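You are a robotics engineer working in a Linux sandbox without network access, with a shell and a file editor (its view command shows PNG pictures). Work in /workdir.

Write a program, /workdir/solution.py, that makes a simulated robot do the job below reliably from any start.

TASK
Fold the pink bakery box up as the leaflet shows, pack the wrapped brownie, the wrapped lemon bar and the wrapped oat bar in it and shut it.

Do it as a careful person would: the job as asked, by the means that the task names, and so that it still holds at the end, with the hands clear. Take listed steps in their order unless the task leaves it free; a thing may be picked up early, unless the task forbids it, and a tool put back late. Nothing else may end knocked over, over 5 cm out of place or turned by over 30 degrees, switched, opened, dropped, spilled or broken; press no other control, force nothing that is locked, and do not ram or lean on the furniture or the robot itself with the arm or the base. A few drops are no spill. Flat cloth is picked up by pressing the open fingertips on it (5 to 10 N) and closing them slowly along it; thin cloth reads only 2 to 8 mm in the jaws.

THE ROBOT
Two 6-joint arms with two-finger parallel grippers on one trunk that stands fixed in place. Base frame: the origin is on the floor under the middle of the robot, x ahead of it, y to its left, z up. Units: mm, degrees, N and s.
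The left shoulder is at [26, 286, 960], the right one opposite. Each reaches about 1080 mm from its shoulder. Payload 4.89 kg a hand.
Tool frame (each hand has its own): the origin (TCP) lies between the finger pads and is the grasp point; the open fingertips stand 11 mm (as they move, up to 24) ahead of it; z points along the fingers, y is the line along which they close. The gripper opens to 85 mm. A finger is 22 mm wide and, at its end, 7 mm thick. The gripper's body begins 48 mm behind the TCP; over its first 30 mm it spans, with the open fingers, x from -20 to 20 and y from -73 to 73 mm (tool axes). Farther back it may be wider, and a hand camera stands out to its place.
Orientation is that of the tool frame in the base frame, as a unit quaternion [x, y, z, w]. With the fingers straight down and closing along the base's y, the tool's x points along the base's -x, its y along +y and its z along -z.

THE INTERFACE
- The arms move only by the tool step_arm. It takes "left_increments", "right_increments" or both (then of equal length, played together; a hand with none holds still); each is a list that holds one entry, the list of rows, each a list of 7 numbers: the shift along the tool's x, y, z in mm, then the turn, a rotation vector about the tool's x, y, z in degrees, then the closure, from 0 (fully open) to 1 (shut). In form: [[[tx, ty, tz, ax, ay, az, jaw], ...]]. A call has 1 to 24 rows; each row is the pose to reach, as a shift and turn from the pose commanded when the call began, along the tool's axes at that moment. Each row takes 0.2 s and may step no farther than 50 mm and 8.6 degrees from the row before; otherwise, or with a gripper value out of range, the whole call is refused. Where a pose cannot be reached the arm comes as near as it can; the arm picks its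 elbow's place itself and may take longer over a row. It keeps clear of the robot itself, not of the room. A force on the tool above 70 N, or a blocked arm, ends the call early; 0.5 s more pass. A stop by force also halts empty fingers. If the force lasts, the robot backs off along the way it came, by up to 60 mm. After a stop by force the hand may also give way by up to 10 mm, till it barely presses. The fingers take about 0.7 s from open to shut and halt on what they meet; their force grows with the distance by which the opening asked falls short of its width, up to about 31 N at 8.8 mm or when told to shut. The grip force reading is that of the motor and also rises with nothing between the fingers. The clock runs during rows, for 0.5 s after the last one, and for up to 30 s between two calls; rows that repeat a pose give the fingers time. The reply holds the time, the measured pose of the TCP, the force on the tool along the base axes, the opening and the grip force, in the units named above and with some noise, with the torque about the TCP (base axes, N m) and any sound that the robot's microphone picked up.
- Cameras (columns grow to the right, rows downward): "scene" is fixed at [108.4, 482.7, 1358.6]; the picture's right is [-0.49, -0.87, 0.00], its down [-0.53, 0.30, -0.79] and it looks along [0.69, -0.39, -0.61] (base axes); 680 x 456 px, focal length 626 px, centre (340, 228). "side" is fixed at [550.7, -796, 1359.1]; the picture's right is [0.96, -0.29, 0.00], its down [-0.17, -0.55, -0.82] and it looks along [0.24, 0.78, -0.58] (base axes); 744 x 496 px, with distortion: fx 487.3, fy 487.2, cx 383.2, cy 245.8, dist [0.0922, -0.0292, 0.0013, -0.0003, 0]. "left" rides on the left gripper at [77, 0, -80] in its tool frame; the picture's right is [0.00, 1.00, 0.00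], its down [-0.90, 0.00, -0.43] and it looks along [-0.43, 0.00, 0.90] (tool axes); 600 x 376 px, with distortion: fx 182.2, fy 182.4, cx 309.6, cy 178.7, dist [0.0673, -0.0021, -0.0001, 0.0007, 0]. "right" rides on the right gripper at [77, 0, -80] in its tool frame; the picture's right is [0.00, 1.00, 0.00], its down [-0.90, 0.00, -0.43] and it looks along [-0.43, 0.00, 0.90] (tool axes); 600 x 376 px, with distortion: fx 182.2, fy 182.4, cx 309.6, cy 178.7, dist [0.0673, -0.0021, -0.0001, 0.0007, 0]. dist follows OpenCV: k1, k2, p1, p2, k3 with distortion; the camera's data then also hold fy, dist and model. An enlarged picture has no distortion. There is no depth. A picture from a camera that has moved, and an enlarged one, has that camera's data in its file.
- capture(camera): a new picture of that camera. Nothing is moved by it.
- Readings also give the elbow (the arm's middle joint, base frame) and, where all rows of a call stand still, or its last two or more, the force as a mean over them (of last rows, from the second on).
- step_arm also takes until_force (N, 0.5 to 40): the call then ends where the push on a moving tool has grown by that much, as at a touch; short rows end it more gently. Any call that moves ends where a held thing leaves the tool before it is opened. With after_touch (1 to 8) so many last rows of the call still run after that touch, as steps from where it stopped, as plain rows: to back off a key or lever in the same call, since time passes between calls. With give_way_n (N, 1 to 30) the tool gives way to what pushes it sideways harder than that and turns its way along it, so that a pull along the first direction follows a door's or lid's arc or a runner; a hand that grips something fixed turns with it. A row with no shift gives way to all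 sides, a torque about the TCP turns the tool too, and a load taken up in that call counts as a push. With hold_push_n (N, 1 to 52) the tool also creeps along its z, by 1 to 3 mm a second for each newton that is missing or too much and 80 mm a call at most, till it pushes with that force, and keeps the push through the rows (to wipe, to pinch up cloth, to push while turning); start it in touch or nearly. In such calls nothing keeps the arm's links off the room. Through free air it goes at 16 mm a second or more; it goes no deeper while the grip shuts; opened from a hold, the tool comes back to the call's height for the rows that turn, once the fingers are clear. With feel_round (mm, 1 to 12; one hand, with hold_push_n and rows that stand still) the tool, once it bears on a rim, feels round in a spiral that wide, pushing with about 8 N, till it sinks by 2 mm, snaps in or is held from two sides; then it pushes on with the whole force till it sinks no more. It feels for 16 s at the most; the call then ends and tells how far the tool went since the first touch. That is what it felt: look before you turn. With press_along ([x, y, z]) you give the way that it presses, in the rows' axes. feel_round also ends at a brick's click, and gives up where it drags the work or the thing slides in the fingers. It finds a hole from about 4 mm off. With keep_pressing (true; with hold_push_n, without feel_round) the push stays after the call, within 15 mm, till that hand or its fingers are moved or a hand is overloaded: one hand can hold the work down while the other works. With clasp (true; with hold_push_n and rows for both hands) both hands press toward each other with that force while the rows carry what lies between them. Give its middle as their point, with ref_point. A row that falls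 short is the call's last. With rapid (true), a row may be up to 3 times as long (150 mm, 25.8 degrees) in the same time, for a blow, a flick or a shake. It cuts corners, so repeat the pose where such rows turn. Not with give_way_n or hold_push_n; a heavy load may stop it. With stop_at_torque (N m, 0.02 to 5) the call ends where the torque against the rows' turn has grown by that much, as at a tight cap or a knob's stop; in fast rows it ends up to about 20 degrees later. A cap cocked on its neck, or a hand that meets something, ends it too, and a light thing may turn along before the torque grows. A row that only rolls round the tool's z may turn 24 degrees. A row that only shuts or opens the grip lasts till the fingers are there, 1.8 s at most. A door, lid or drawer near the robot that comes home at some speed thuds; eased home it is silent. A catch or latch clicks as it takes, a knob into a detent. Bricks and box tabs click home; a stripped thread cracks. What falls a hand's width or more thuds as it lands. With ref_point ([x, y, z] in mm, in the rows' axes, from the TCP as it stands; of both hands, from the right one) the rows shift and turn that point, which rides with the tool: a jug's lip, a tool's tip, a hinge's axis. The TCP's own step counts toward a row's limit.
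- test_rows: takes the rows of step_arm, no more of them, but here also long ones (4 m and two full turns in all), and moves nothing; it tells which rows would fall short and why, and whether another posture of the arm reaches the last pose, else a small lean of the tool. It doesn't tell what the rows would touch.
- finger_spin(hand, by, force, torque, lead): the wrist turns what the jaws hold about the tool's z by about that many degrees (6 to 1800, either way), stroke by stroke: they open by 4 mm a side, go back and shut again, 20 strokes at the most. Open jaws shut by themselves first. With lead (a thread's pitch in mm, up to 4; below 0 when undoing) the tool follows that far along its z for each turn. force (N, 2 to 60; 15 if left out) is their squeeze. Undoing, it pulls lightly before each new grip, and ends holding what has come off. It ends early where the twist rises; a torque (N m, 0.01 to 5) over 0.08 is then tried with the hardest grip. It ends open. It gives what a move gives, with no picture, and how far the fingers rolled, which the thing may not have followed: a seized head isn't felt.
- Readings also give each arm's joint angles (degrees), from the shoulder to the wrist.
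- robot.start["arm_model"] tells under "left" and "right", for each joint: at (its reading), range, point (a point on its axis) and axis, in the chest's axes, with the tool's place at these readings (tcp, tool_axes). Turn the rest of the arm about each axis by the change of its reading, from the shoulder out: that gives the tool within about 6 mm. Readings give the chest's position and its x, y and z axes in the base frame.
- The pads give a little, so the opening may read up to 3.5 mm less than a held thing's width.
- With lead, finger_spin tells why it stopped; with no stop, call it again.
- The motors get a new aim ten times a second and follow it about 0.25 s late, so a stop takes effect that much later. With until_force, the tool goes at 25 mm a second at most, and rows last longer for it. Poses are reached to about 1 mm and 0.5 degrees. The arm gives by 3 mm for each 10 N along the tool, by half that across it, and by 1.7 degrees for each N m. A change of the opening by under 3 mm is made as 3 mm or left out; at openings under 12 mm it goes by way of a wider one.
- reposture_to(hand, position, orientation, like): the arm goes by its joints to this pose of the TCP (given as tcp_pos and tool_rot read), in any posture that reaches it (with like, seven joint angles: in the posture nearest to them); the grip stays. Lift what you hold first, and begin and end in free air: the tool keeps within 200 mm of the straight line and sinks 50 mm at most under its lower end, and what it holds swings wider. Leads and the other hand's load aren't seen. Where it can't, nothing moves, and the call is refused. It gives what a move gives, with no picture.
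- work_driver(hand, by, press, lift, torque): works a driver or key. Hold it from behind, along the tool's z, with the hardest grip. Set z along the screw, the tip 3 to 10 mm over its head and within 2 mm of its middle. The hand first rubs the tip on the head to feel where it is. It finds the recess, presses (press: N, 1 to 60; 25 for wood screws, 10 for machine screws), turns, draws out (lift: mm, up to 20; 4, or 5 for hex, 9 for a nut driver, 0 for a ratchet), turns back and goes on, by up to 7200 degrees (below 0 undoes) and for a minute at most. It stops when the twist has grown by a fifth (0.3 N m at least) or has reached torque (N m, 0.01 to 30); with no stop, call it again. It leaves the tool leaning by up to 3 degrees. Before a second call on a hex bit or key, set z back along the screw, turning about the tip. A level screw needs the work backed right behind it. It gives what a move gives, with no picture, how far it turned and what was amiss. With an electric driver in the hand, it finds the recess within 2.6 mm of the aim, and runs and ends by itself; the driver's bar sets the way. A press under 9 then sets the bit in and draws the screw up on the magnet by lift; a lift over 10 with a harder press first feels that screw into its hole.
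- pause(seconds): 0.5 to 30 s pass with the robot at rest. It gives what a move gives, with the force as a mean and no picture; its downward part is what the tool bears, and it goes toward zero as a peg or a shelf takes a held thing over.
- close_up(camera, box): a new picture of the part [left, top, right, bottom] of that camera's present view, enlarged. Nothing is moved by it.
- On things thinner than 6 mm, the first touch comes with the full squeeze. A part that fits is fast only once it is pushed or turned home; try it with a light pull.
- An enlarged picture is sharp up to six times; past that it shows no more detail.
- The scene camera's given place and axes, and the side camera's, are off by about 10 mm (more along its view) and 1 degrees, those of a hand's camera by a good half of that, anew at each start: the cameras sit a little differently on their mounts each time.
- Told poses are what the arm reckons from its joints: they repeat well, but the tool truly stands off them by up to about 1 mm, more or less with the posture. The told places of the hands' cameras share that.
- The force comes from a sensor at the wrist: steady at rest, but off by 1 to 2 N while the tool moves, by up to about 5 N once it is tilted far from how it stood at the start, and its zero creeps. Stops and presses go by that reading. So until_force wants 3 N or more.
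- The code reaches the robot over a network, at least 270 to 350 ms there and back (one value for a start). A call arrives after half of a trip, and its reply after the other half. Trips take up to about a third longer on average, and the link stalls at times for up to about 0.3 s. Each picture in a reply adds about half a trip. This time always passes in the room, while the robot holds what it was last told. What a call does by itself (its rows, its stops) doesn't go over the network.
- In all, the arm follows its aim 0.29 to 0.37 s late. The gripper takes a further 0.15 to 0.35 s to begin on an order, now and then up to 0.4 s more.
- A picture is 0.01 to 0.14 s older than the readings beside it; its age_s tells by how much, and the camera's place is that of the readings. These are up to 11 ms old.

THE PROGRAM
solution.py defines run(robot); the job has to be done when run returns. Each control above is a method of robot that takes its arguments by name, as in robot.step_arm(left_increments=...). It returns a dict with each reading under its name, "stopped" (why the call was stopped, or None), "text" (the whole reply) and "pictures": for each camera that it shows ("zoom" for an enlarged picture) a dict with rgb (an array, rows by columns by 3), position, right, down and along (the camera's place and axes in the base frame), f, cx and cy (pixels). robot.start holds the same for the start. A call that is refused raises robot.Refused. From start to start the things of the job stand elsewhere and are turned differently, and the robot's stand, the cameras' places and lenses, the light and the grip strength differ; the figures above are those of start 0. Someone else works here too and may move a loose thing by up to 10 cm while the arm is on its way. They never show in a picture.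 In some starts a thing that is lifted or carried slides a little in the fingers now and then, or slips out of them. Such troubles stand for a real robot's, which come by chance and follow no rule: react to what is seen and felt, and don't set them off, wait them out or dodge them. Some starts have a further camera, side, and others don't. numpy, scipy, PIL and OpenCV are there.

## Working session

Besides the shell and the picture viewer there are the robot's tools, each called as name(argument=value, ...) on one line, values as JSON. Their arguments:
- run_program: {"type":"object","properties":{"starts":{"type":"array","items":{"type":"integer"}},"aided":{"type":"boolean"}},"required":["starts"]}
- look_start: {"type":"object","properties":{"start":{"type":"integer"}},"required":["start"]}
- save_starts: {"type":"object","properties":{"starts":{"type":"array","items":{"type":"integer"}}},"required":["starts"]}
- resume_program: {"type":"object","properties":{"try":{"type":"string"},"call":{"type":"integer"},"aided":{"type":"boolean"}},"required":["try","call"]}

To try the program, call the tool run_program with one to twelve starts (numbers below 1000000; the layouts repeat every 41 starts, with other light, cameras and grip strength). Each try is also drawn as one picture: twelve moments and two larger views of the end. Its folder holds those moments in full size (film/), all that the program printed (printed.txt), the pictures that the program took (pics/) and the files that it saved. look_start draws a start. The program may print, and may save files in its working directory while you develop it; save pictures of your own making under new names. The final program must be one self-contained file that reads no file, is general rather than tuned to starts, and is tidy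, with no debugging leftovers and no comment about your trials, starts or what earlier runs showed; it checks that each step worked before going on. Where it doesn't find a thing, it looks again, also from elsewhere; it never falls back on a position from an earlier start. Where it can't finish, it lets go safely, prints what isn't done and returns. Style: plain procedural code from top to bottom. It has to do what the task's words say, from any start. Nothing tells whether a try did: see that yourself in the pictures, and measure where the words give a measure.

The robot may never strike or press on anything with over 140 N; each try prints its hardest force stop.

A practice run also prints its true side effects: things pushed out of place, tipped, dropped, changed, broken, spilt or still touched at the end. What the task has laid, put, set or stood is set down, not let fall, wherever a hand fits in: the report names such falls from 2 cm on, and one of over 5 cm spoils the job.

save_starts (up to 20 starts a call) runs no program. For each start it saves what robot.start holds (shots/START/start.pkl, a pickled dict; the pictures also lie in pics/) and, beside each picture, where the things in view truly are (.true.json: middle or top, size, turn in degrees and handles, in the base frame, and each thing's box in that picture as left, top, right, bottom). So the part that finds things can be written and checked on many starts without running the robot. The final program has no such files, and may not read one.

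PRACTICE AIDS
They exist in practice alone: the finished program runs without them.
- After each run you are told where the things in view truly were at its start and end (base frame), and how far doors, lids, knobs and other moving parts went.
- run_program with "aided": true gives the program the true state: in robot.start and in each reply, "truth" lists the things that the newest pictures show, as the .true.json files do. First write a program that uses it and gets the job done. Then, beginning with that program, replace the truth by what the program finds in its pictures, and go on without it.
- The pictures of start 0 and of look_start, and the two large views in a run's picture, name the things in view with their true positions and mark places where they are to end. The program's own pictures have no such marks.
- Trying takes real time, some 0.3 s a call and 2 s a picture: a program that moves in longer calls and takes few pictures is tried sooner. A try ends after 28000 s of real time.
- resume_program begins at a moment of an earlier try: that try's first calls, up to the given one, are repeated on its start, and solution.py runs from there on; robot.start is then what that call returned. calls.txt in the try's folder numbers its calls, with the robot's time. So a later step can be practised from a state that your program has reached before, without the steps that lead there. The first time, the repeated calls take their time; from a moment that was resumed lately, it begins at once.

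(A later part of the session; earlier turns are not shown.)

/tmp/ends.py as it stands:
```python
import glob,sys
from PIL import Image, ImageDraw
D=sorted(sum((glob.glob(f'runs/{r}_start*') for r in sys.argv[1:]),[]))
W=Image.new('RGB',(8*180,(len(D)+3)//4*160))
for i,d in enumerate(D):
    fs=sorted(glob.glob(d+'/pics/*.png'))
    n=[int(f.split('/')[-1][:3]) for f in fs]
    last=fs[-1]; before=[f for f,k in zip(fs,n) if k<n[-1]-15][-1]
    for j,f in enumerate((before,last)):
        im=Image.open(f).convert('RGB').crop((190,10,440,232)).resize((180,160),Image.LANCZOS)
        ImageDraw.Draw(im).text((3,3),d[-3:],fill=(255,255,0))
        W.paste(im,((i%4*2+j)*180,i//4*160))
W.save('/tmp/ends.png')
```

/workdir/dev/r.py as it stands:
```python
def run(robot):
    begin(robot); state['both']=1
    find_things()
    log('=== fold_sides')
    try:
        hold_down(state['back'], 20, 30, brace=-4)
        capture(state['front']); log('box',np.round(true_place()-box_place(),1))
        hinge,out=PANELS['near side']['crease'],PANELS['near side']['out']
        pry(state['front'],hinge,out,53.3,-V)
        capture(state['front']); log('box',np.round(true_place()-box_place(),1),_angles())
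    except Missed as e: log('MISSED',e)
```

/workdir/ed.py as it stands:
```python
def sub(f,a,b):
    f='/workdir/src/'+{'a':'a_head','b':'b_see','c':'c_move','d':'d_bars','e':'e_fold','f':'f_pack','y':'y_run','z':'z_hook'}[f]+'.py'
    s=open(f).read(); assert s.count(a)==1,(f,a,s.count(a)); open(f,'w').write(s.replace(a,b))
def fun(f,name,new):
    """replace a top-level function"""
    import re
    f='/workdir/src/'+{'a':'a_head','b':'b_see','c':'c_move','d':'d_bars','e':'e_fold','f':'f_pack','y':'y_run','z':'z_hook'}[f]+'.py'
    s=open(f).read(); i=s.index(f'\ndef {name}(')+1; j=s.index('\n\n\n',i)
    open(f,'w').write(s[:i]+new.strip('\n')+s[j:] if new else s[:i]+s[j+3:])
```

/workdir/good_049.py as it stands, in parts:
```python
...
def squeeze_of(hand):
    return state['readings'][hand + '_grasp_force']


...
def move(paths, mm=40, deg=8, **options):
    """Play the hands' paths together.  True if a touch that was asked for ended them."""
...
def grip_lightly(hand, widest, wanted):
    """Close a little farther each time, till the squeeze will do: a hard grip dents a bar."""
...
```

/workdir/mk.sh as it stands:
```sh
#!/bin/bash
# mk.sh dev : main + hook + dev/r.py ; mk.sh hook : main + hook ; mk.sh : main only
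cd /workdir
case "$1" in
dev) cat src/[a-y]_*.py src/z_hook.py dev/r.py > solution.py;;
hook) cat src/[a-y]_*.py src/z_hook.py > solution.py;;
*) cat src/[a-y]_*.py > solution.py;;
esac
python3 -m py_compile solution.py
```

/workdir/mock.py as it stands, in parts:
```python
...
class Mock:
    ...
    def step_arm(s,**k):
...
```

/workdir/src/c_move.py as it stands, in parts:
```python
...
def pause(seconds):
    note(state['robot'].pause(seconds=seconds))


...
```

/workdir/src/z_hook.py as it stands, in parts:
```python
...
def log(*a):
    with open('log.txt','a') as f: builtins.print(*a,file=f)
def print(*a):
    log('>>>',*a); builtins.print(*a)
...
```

```bash
cd /workdir && cat > /tmp/grips.py <<'E'
import glob,re,sys,collections
# number of closing steps per grip from calls.txt is not directly known; use hook logs
for d in sorted(glob.glob('runs/04[3-8]_*/log.txt')+glob.glob('runs/053_*/log.txt')):
    L=open(d).read().split('\n'); out=[]; cur=None; hand=None
    for l in L:
        m=re.match(r'\[(\d+) \S+ grip_lightly\] ([LR])\[.*g=([\d.]+)/([\d.]+)',l)
        if m:
            hand=m.group(2)
            if cur is None: cur=[]; out.append(cur)
            if float(m.group(3))<40.6 or True: cur.append([float(m.group(3)),[float(m.group(4))]])
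            continue
        m=re.match(r'\[(\d+) \S+ pause\]',l)
        if m and cur:
            g=re.findall(r'([LR])\[[^\]]*\] F=\S+ g=([\d.]+)/([\d.]+)',l)
            for h,a,b in g:
                if h==hand: cur[-1][1].append(float(b))
            continue
        cur=None
    s=''
    for g in out:
        s+=' | '+' '.join(f"{a}:{sum(b)/len(b):.1f}" for a,b in g[1::2])
    print(d.split('/')[1],s)
E
python3 /tmp/grips.py | cut -c1-220
```

```text
043_start14  | 39.7:1.0 | 40.0:0.9 39.7:1.7 | 37.6:0.8 37.1:1.0 36.0:1.8 | 40.0:0.5 39.2:1.6
043_start23  | 37.7:1.1 36.0:2.4 | 39.4:0.9 39.4:2.0 | 39.4:1.4 | 37.7:0.9 37.1:1.2
043_start24  | 39.5:1.1 | 37.6:1.0 37.2:1.2 | 40.3:2.1 | 39.5:1.0
043_start29  | 39.7:1.6 | 40.0:1.4 | 36.0:2.0 | 39.7:1.5 | 40.3:2.1
043_start3  | 39.6:1.2 | 37.4:1.3 | 39.6:1.2 | 39.6:0.9 39.2:2.4
043_start35  | 37.7:1.0 36.4:1.5 | 39.5:1.0 | 37.2:1.1 37.7:0.0 37.2:0.8 35.9:1.2 | 39.5:1.7 | 39.5:1.2
043_start4  | 37.5:1.1 37.3:1.4 | 37.5:1.1 37.3:0.9 36.7:1.2 | 40.0:0.8 39.7:2.0 | 39.7:1.0
043_start6  | 37.6:0.9 37.2:1.3 | 40.0:0.2 39.6:1.4 | 37.6:1.0 37.2:1.3 | 40.0:0.4 39.6:1.6
043_start7  | 39.6:0.9 | 39.6:0.7 39.6:1.3 | 40.0:0.7 40.0:1.8 | 40.0:0.8 39.6:1.5 | 38.0:1.0 37.6:1.2 | 37.6:1.2
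043_start8  | 39.5:1.1 | 40.0:0.7 39.5:1.4 | 37.5:0.9 37.2:1.2 | 40.0:0.4 39.5:1.2
045_start62 
045_start78 
046_start51  | 37.5:0.8 36.3:1.9
046_start58  | 40.0:1.2
046_start62 
046_start78 
047_start103  | 37.5:1.3 | 40.0:1.1 | 40.0:0.4 39.5:1.4
047_start119  | 39.5:1.3 | 37.6:1.0 37.2:1.3 | 40.1:0.6 39.5:1.9
047_start63  | 39.6:1.1 | 40.0:0.6 39.6:1.4 | 39.6:1.3 | 40.0:0.6 39.6:1.4 | 37.5:0.9 38.4:0.1 36.8:0.8 34.5:1.0 35.6:1.2
047_start67  | 37.5:0.2 37.3:0.0 35.1:1.2 | 40.5:1.0 | 40.5:2.4 | 39.7:0.8 39.7:2.0 | 39.7:1.6
047_start68  | 38.1:1.0 37.6:1.1 37.2:1.3 | 37.6:0.9 37.2:0.9 37.2:1.4 | 39.6:1.3 | 40.0:0.4 40.0:1.5
047_start69  | 37.6:1.3 | 39.6:0.7 39.2:1.7 | 37.6:1.4 | 40.0:1.2 | 39.6:1.0
047_start71  | 40.0:1.0 | 37.6:1.0 37.2:1.0 36.8:1.3 | 38.0:0.8 37.6:0.8 37.2:0.7 36.8:1.1 36.4:1.2 | 40.0:1.5 | 39.6:1.0
047_start74  | 37.4:1.1 37.1:1.8 | 39.8:1.4 | 37.4:1.3 | 39.8:1.5 | 39.8:1.8
047_start75  | 37.5:1.1 36.9:1.3 | 39.7:1.9 | 39.7:1.3 | 37.5:0.9 37.2:1.2 | 40.0:0.1 39.7:1.2
047_start77  | 37.7:1.1 36.6:1.4 | 39.6:0.9 39.6:1.6 | 39.6:1.6
047_start79  | 36.3:1.6 | 39.6:1.2 | 39.6:1.6
047_start80  | 37.6:0.7 37.2:0.9 36.9:1.4 | 40.0:0.6 40.0:1.9 | 37.6:1.0 37.2:1.1 36.9:1.3 | 40.0:1.1
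048_start103 
048_start63  | 39.6:1.1
048_start77 
048_start79 
053_start233  | 37.5:1.2 | 39.7:0.8 39.2:2.1 | 35.9:1.9 | 39.7:1.3 | 39.7:1.2
```

```bash
cd /workdir && cat > solution.py <<'E'
import numpy as np
def run(robot):
    s = robot.start
    print(s['time'], s.get('right_finger_gap'), s.get('right_grasp_force'), s.get('right_tcp_pos'))
    f = [robot.pause(seconds=0.5) for _ in range(10)]
    print([r['right_finger_gap'] for r in f], [r['right_grasp_force'] for r in f])
E
```

```text
(no output)
```

resume_program(try="052_start233", call=73)

```text
start 233: the program ran to its end; ended at 151 s after 10 calls; force stops 0; side effects: bar brownie is still touched; picture: runs/054_start233/film.png
truly, at the start (base frame, mm): pink bakery box middle [744.0, -142.0, 741.0], turned 31.0 degrees; wrapped brownie middle [602.0, -349.0, 749.0], turned 178.0 degrees; pink bakery box inside top [743.0, -141.0, 743.0], turned 31.0 degrees; wrapped lemon bar middle [823.0, -428.0, 749.0], turned -105.0 degrees; wrapped oat bar middle [763.0, 311.0, 749.0], turned 72.0 degrees; pink bakery box lid flap middle [574.0, 135.0, 741.0], turned to 0.0 degrees (shut 90.0, open 0.0); pink bakery box lid middle [628.0, 46.0, 741.0], turned to -0.0 degrees (shut 90.0, open 0.0); pink bakery box left lid wing middle [535.0, -7.0, 741.0], turned to 0.0 degrees (shut 90.0, open 0.0); pink bakery box right lid wing middle [718.0, 106.0, 741.0], turned to 0.0 degrees (shut 90.0, open 0.0); pink bakery box left front ear middle [702.0, -300.0, 741.0], turned to -0.0 degrees (shut 90.0, open 0.0); pink bakery box back wall middle [685.0, -46.0, 741.0], turned to -0.0 degrees (shut 90.0, open 0.0); pink bakery box left side middle [643.0, -204.0, 741.0], turned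 to 0.0 degrees (shut 90.0, open 0.0); pink bakery box left back ear middle [585.0, -108.0, 741.0], turned to 0.0 degrees (shut 90.0, open 0.0); pink bakery box right back ear middle [786.0, 15.0, 741.0], turned to 0.0 degrees (shut 90.0, open 0.0); pink bakery box wall top middle [819.0, -264.0, 741.0], turned to -0.0 degrees (shut 90.0, open 0.0); pink bakery box front wall middle [803.0, -239.0, 741.0], turned to -0.0 degrees (shut 90.0, open 0.0)
truly, at the end (base frame, mm): pink bakery box middle [744.0, -142.0, 741.0], turned 31.0 degrees; wrapped brownie middle [602.0, -350.0, 749.0], turned 178.0 degrees; pink bakery box inside top [743.0, -141.0, 743.0], turned 31.0 degrees; wrapped lemon bar middle [823.0, -428.0, 749.0], turned -105.0 degrees; wrapped oat bar middle [763.0, 311.0, 749.0], turned 72.0 degrees; pink bakery box left front ear middle [702.0, -300.0, 741.0], turned to -0.0 degrees (shut 90.0, open 0.0); pink bakery box left side middle [643.0, -204.0, 741.0], turned to 0.0 degrees (shut 90.0, open 0.0); pink bakery box front wall middle [803.0, -239.0, 741.0], turned to -0.0 degrees (shut 90.0, open 0.0); pink bakery box wall top middle [819.0, -264.0, 741.0], turned to -0.0 degrees (shut 90.0, open 0.0); pink bakery box inner wall middle [834.0, -289.0, 741.0], turned to -0.0 degrees (shut 90.0, open 0.0); pink bakery box left back ear middle [585.0, -108.0, 741.0], turned to 0.0 degrees (shut 90.0, open 0.0); pink bakery box right lid wing middle [718.0, 106.0, 741.0], turned to 0.0 degrees (shut 90.0, open 0.0); pink bakery box lid flap middle [574.0, 135.0, 741.0], turned to 0.0 degrees (shut 90.0, open 0.0); pink bakery box lid middle [628.0, 46.0, 741.0], turned to -0.0 degrees (shut 90.0, open 0.0); pink bakery box right back ear middle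 [786.0, 15.0, 741.0], turned to 0.0 degrees (shut 90.0, open 0.0); pink bakery box back wall middle [685.0, -46.0, 741.0], turned to -0.0 degrees (shut 90.0, open 0.0)
truly, parts that move: pink bakery box lid flap turns from 90 (shut) to 0 (open) degrees: 0 at the start, 0 to 0 on the way, 0 at the end; pink bakery box lid turns from 90 (shut) to 0 (open) degrees: -0 at the start, -0 to -0 on the way, -0 at the end; pink bakery box left lid wing turns from 90 (shut) to 0 (open) degrees: 0 at the start, 0 to 0 on the way, 0 at the end; pink bakery box right lid wing turns from 90 (shut) to 0 (open) degrees: 0 at the start, 0 to 0 on the way, 0 at the end; pink bakery box left front ear turns from 90 (shut) to 0 (open) degrees: -0 at the start, -0 to -0 on the way, -0 at the end; pink bakery box back wall turns from 90 (shut) to 0 (open) degrees: -0 at the start, -0 to -0 on the way, -0 at the end; pink bakery box left side turns from 90 (shut) to 0 (open) degrees: 0 at the start, 0 to 0 on the way, 0 at the end; pink bakery box left back ear turns from 90 (shut) to 0 (open) degrees: 0 at the start, 0 to 0 on the way, 0 at the end
136.8 34.3 0.6 [603.9, -349.9, 767.8]
[34.3, 34.3, 34.3, 34.3, 34.3, 34.3, 34.3, 34.3, 34.3, 34.3] [1.1, 0.8, 1.5, 0.9, 0.8, 1.1, 0.6, 0.9, 1.3, 0.8]
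```

resume_program(try="052_start233", call=363)

```text
start 233: the program ran to its end; ended at 955 s after 10 calls; force stops 0; side effects: bar brownie broken; bar brownie is still touched; picture: runs/055_start233/film.png
truly, at the start (base frame, mm): pink bakery box middle [744.0, -142.0, 741.0], turned 31.0 degrees; wrapped brownie middle [602.0, -349.0, 749.0], turned 178.0 degrees; pink bakery box inside top [743.0, -141.0, 743.0], turned 31.0 degrees; wrapped lemon bar middle [823.0, -428.0, 749.0], turned -105.0 degrees; wrapped oat bar middle [763.0, 311.0, 749.0], turned 72.0 degrees; pink bakery box lid flap middle [574.0, 135.0, 741.0], turned to 0.0 degrees (shut 90.0, open 0.0); pink bakery box lid middle [628.0, 46.0, 741.0], turned to -0.0 degrees (shut 90.0, open 0.0); pink bakery box left lid wing middle [535.0, -7.0, 741.0], turned to 0.0 degrees (shut 90.0, open 0.0); pink bakery box right lid wing middle [718.0, 106.0, 741.0], turned to 0.0 degrees (shut 90.0, open 0.0); pink bakery box left front ear middle [702.0, -300.0, 741.0], turned to -0.0 degrees (shut 90.0, open 0.0); pink bakery box back wall middle [685.0, -46.0, 741.0], turned to -0.0 degrees (shut 90.0, open 0.0); pink bakery box left side middle [643.0, -204.0, 741.0], turned to 0.0 degrees (shut 90.0, open 0.0); pink bakery box left back ear middle [585.0, -108.0, 741.0], turned to 0.0 degrees (shut 90.0, open 0.0); pink bakery box right back ear middle [786.0, 15.0, 741.0], turned to 0.0 degrees (shut 90.0, open 0.0); pink bakery box wall top middle [819.0, -264.0, 741.0], turned to -0.0 degrees (shut 90.0, open 0.0); pink bakery box front wall middle [803.0, -239.0, 741.0], turned to -0.0 degrees (shut 90.0, open 0.0)
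truly, at the end (base frame, mm): pink bakery box middle [707.0, -115.0, 741.0], turned 2.0 degrees; wrapped brownie middle [615.0, -387.0, 749.0], turned -180.0 degrees; pink bakery box inside top [707.0, -113.0, 743.0], turned 2.0 degrees; wrapped lemon bar middle [823.0, -428.0, 749.0], turned -105.0 degrees; wrapped oat bar middle [761.0, 351.0, 749.0], turned 72.0 degrees; pink bakery box lid flap middle [695.0, 179.0, 842.0], turned to 49.9 degrees (shut 90.0, open 0.0); pink bakery box left front ear middle [648.0, -201.0, 768.0], turned to 89.6 degrees (shut 90.0, open 0.0); pink bakery box front wall middle [711.0, -202.0, 768.0], turned to 89.5 degrees (shut 90.0, open 0.0); pink bakery box left lid wing middle [614.0, 89.0, 812.0], turned to 96.2 degrees (shut 90.0, open 0.0); pink bakery box wall top middle [710.0, -199.0, 794.0], turned to 93.8 degrees (shut 90.0, open 0.0); pink bakery box inner wall middle [710.0, -195.0, 768.0], turned to 85.5 degrees (shut 90.0, open 0.0); pink bakery box lid middle [698.0, 96.0, 791.0], turned to -0.5 degrees (shut 90.0, open 0.0); pink bakery box right lid wing middle [784.0, 95.0, 812.0], turned to 95.0 degrees (shut 90.0, open 0.0); pink bakery box right front ear middle [773.0, -196.0, 768.0], turned to 89.6 degrees (shut 90.0, open 0.0); pink bakery box left side middle [616.0, -119.0, 768.0], turned to 89.8 degrees (shut 90.0, open 0.0); pink bakery box back wall middle [702.0, -4.0, 752.0], turned to 22.0 degrees (shut 90.0, open 0.0)
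truly, parts that move: pink bakery box lid flap turns from 90 (shut) to 0 (open) degrees: 0 at the start, 0 to 103.6 on the way, 49.9 at the end; pink bakery box lid turns from 90 (shut) to 0 (open) degrees: -0 at the start, -1 to 0.3 on the way, -0.5 at the end; pink bakery box left lid wing turns from 90 (shut) to 0 (open) degrees: 0 at the start, 0 to 161.3 on the way, 96.2 at the end; pink bakery box right lid wing turns from 90 (shut) to 0 (open) degrees: 0 at the start, 0 to 159.4 on the way, 95 at the end; pink bakery box left front ear turns from 90 (shut) to 0 (open) degrees: -0 at the start, -27.9 to 146.3 on the way, 89.6 at the end; pink bakery box back wall turns from 90 (shut) to 0 (open) degrees: -0 at the start, -1 to 83.3 on the way, 22 at the end; pink bakery box left side turns from 90 (shut) to 0 (open) degrees: 0 at the start, 0 to 146.7 on the way, 89.8 at the end; pink bakery box left back ear turns from 90 (shut) to 0 (open) degrees: 0 at the start, -27.9 to 146.4 on the way, 85.1 at the end
941.7 34.0 0.7 [615.4, -386.9, 767.8]
[34.0, 34.0, 34.0, 34.0, 34.0, 34.0, 34.0, 34.0, 34.0, 34.0] [1.2, 0.9, 1.6, 1.0, 0.9, 1.2, 0.7, 1.0, 1.4, 0.9]
```

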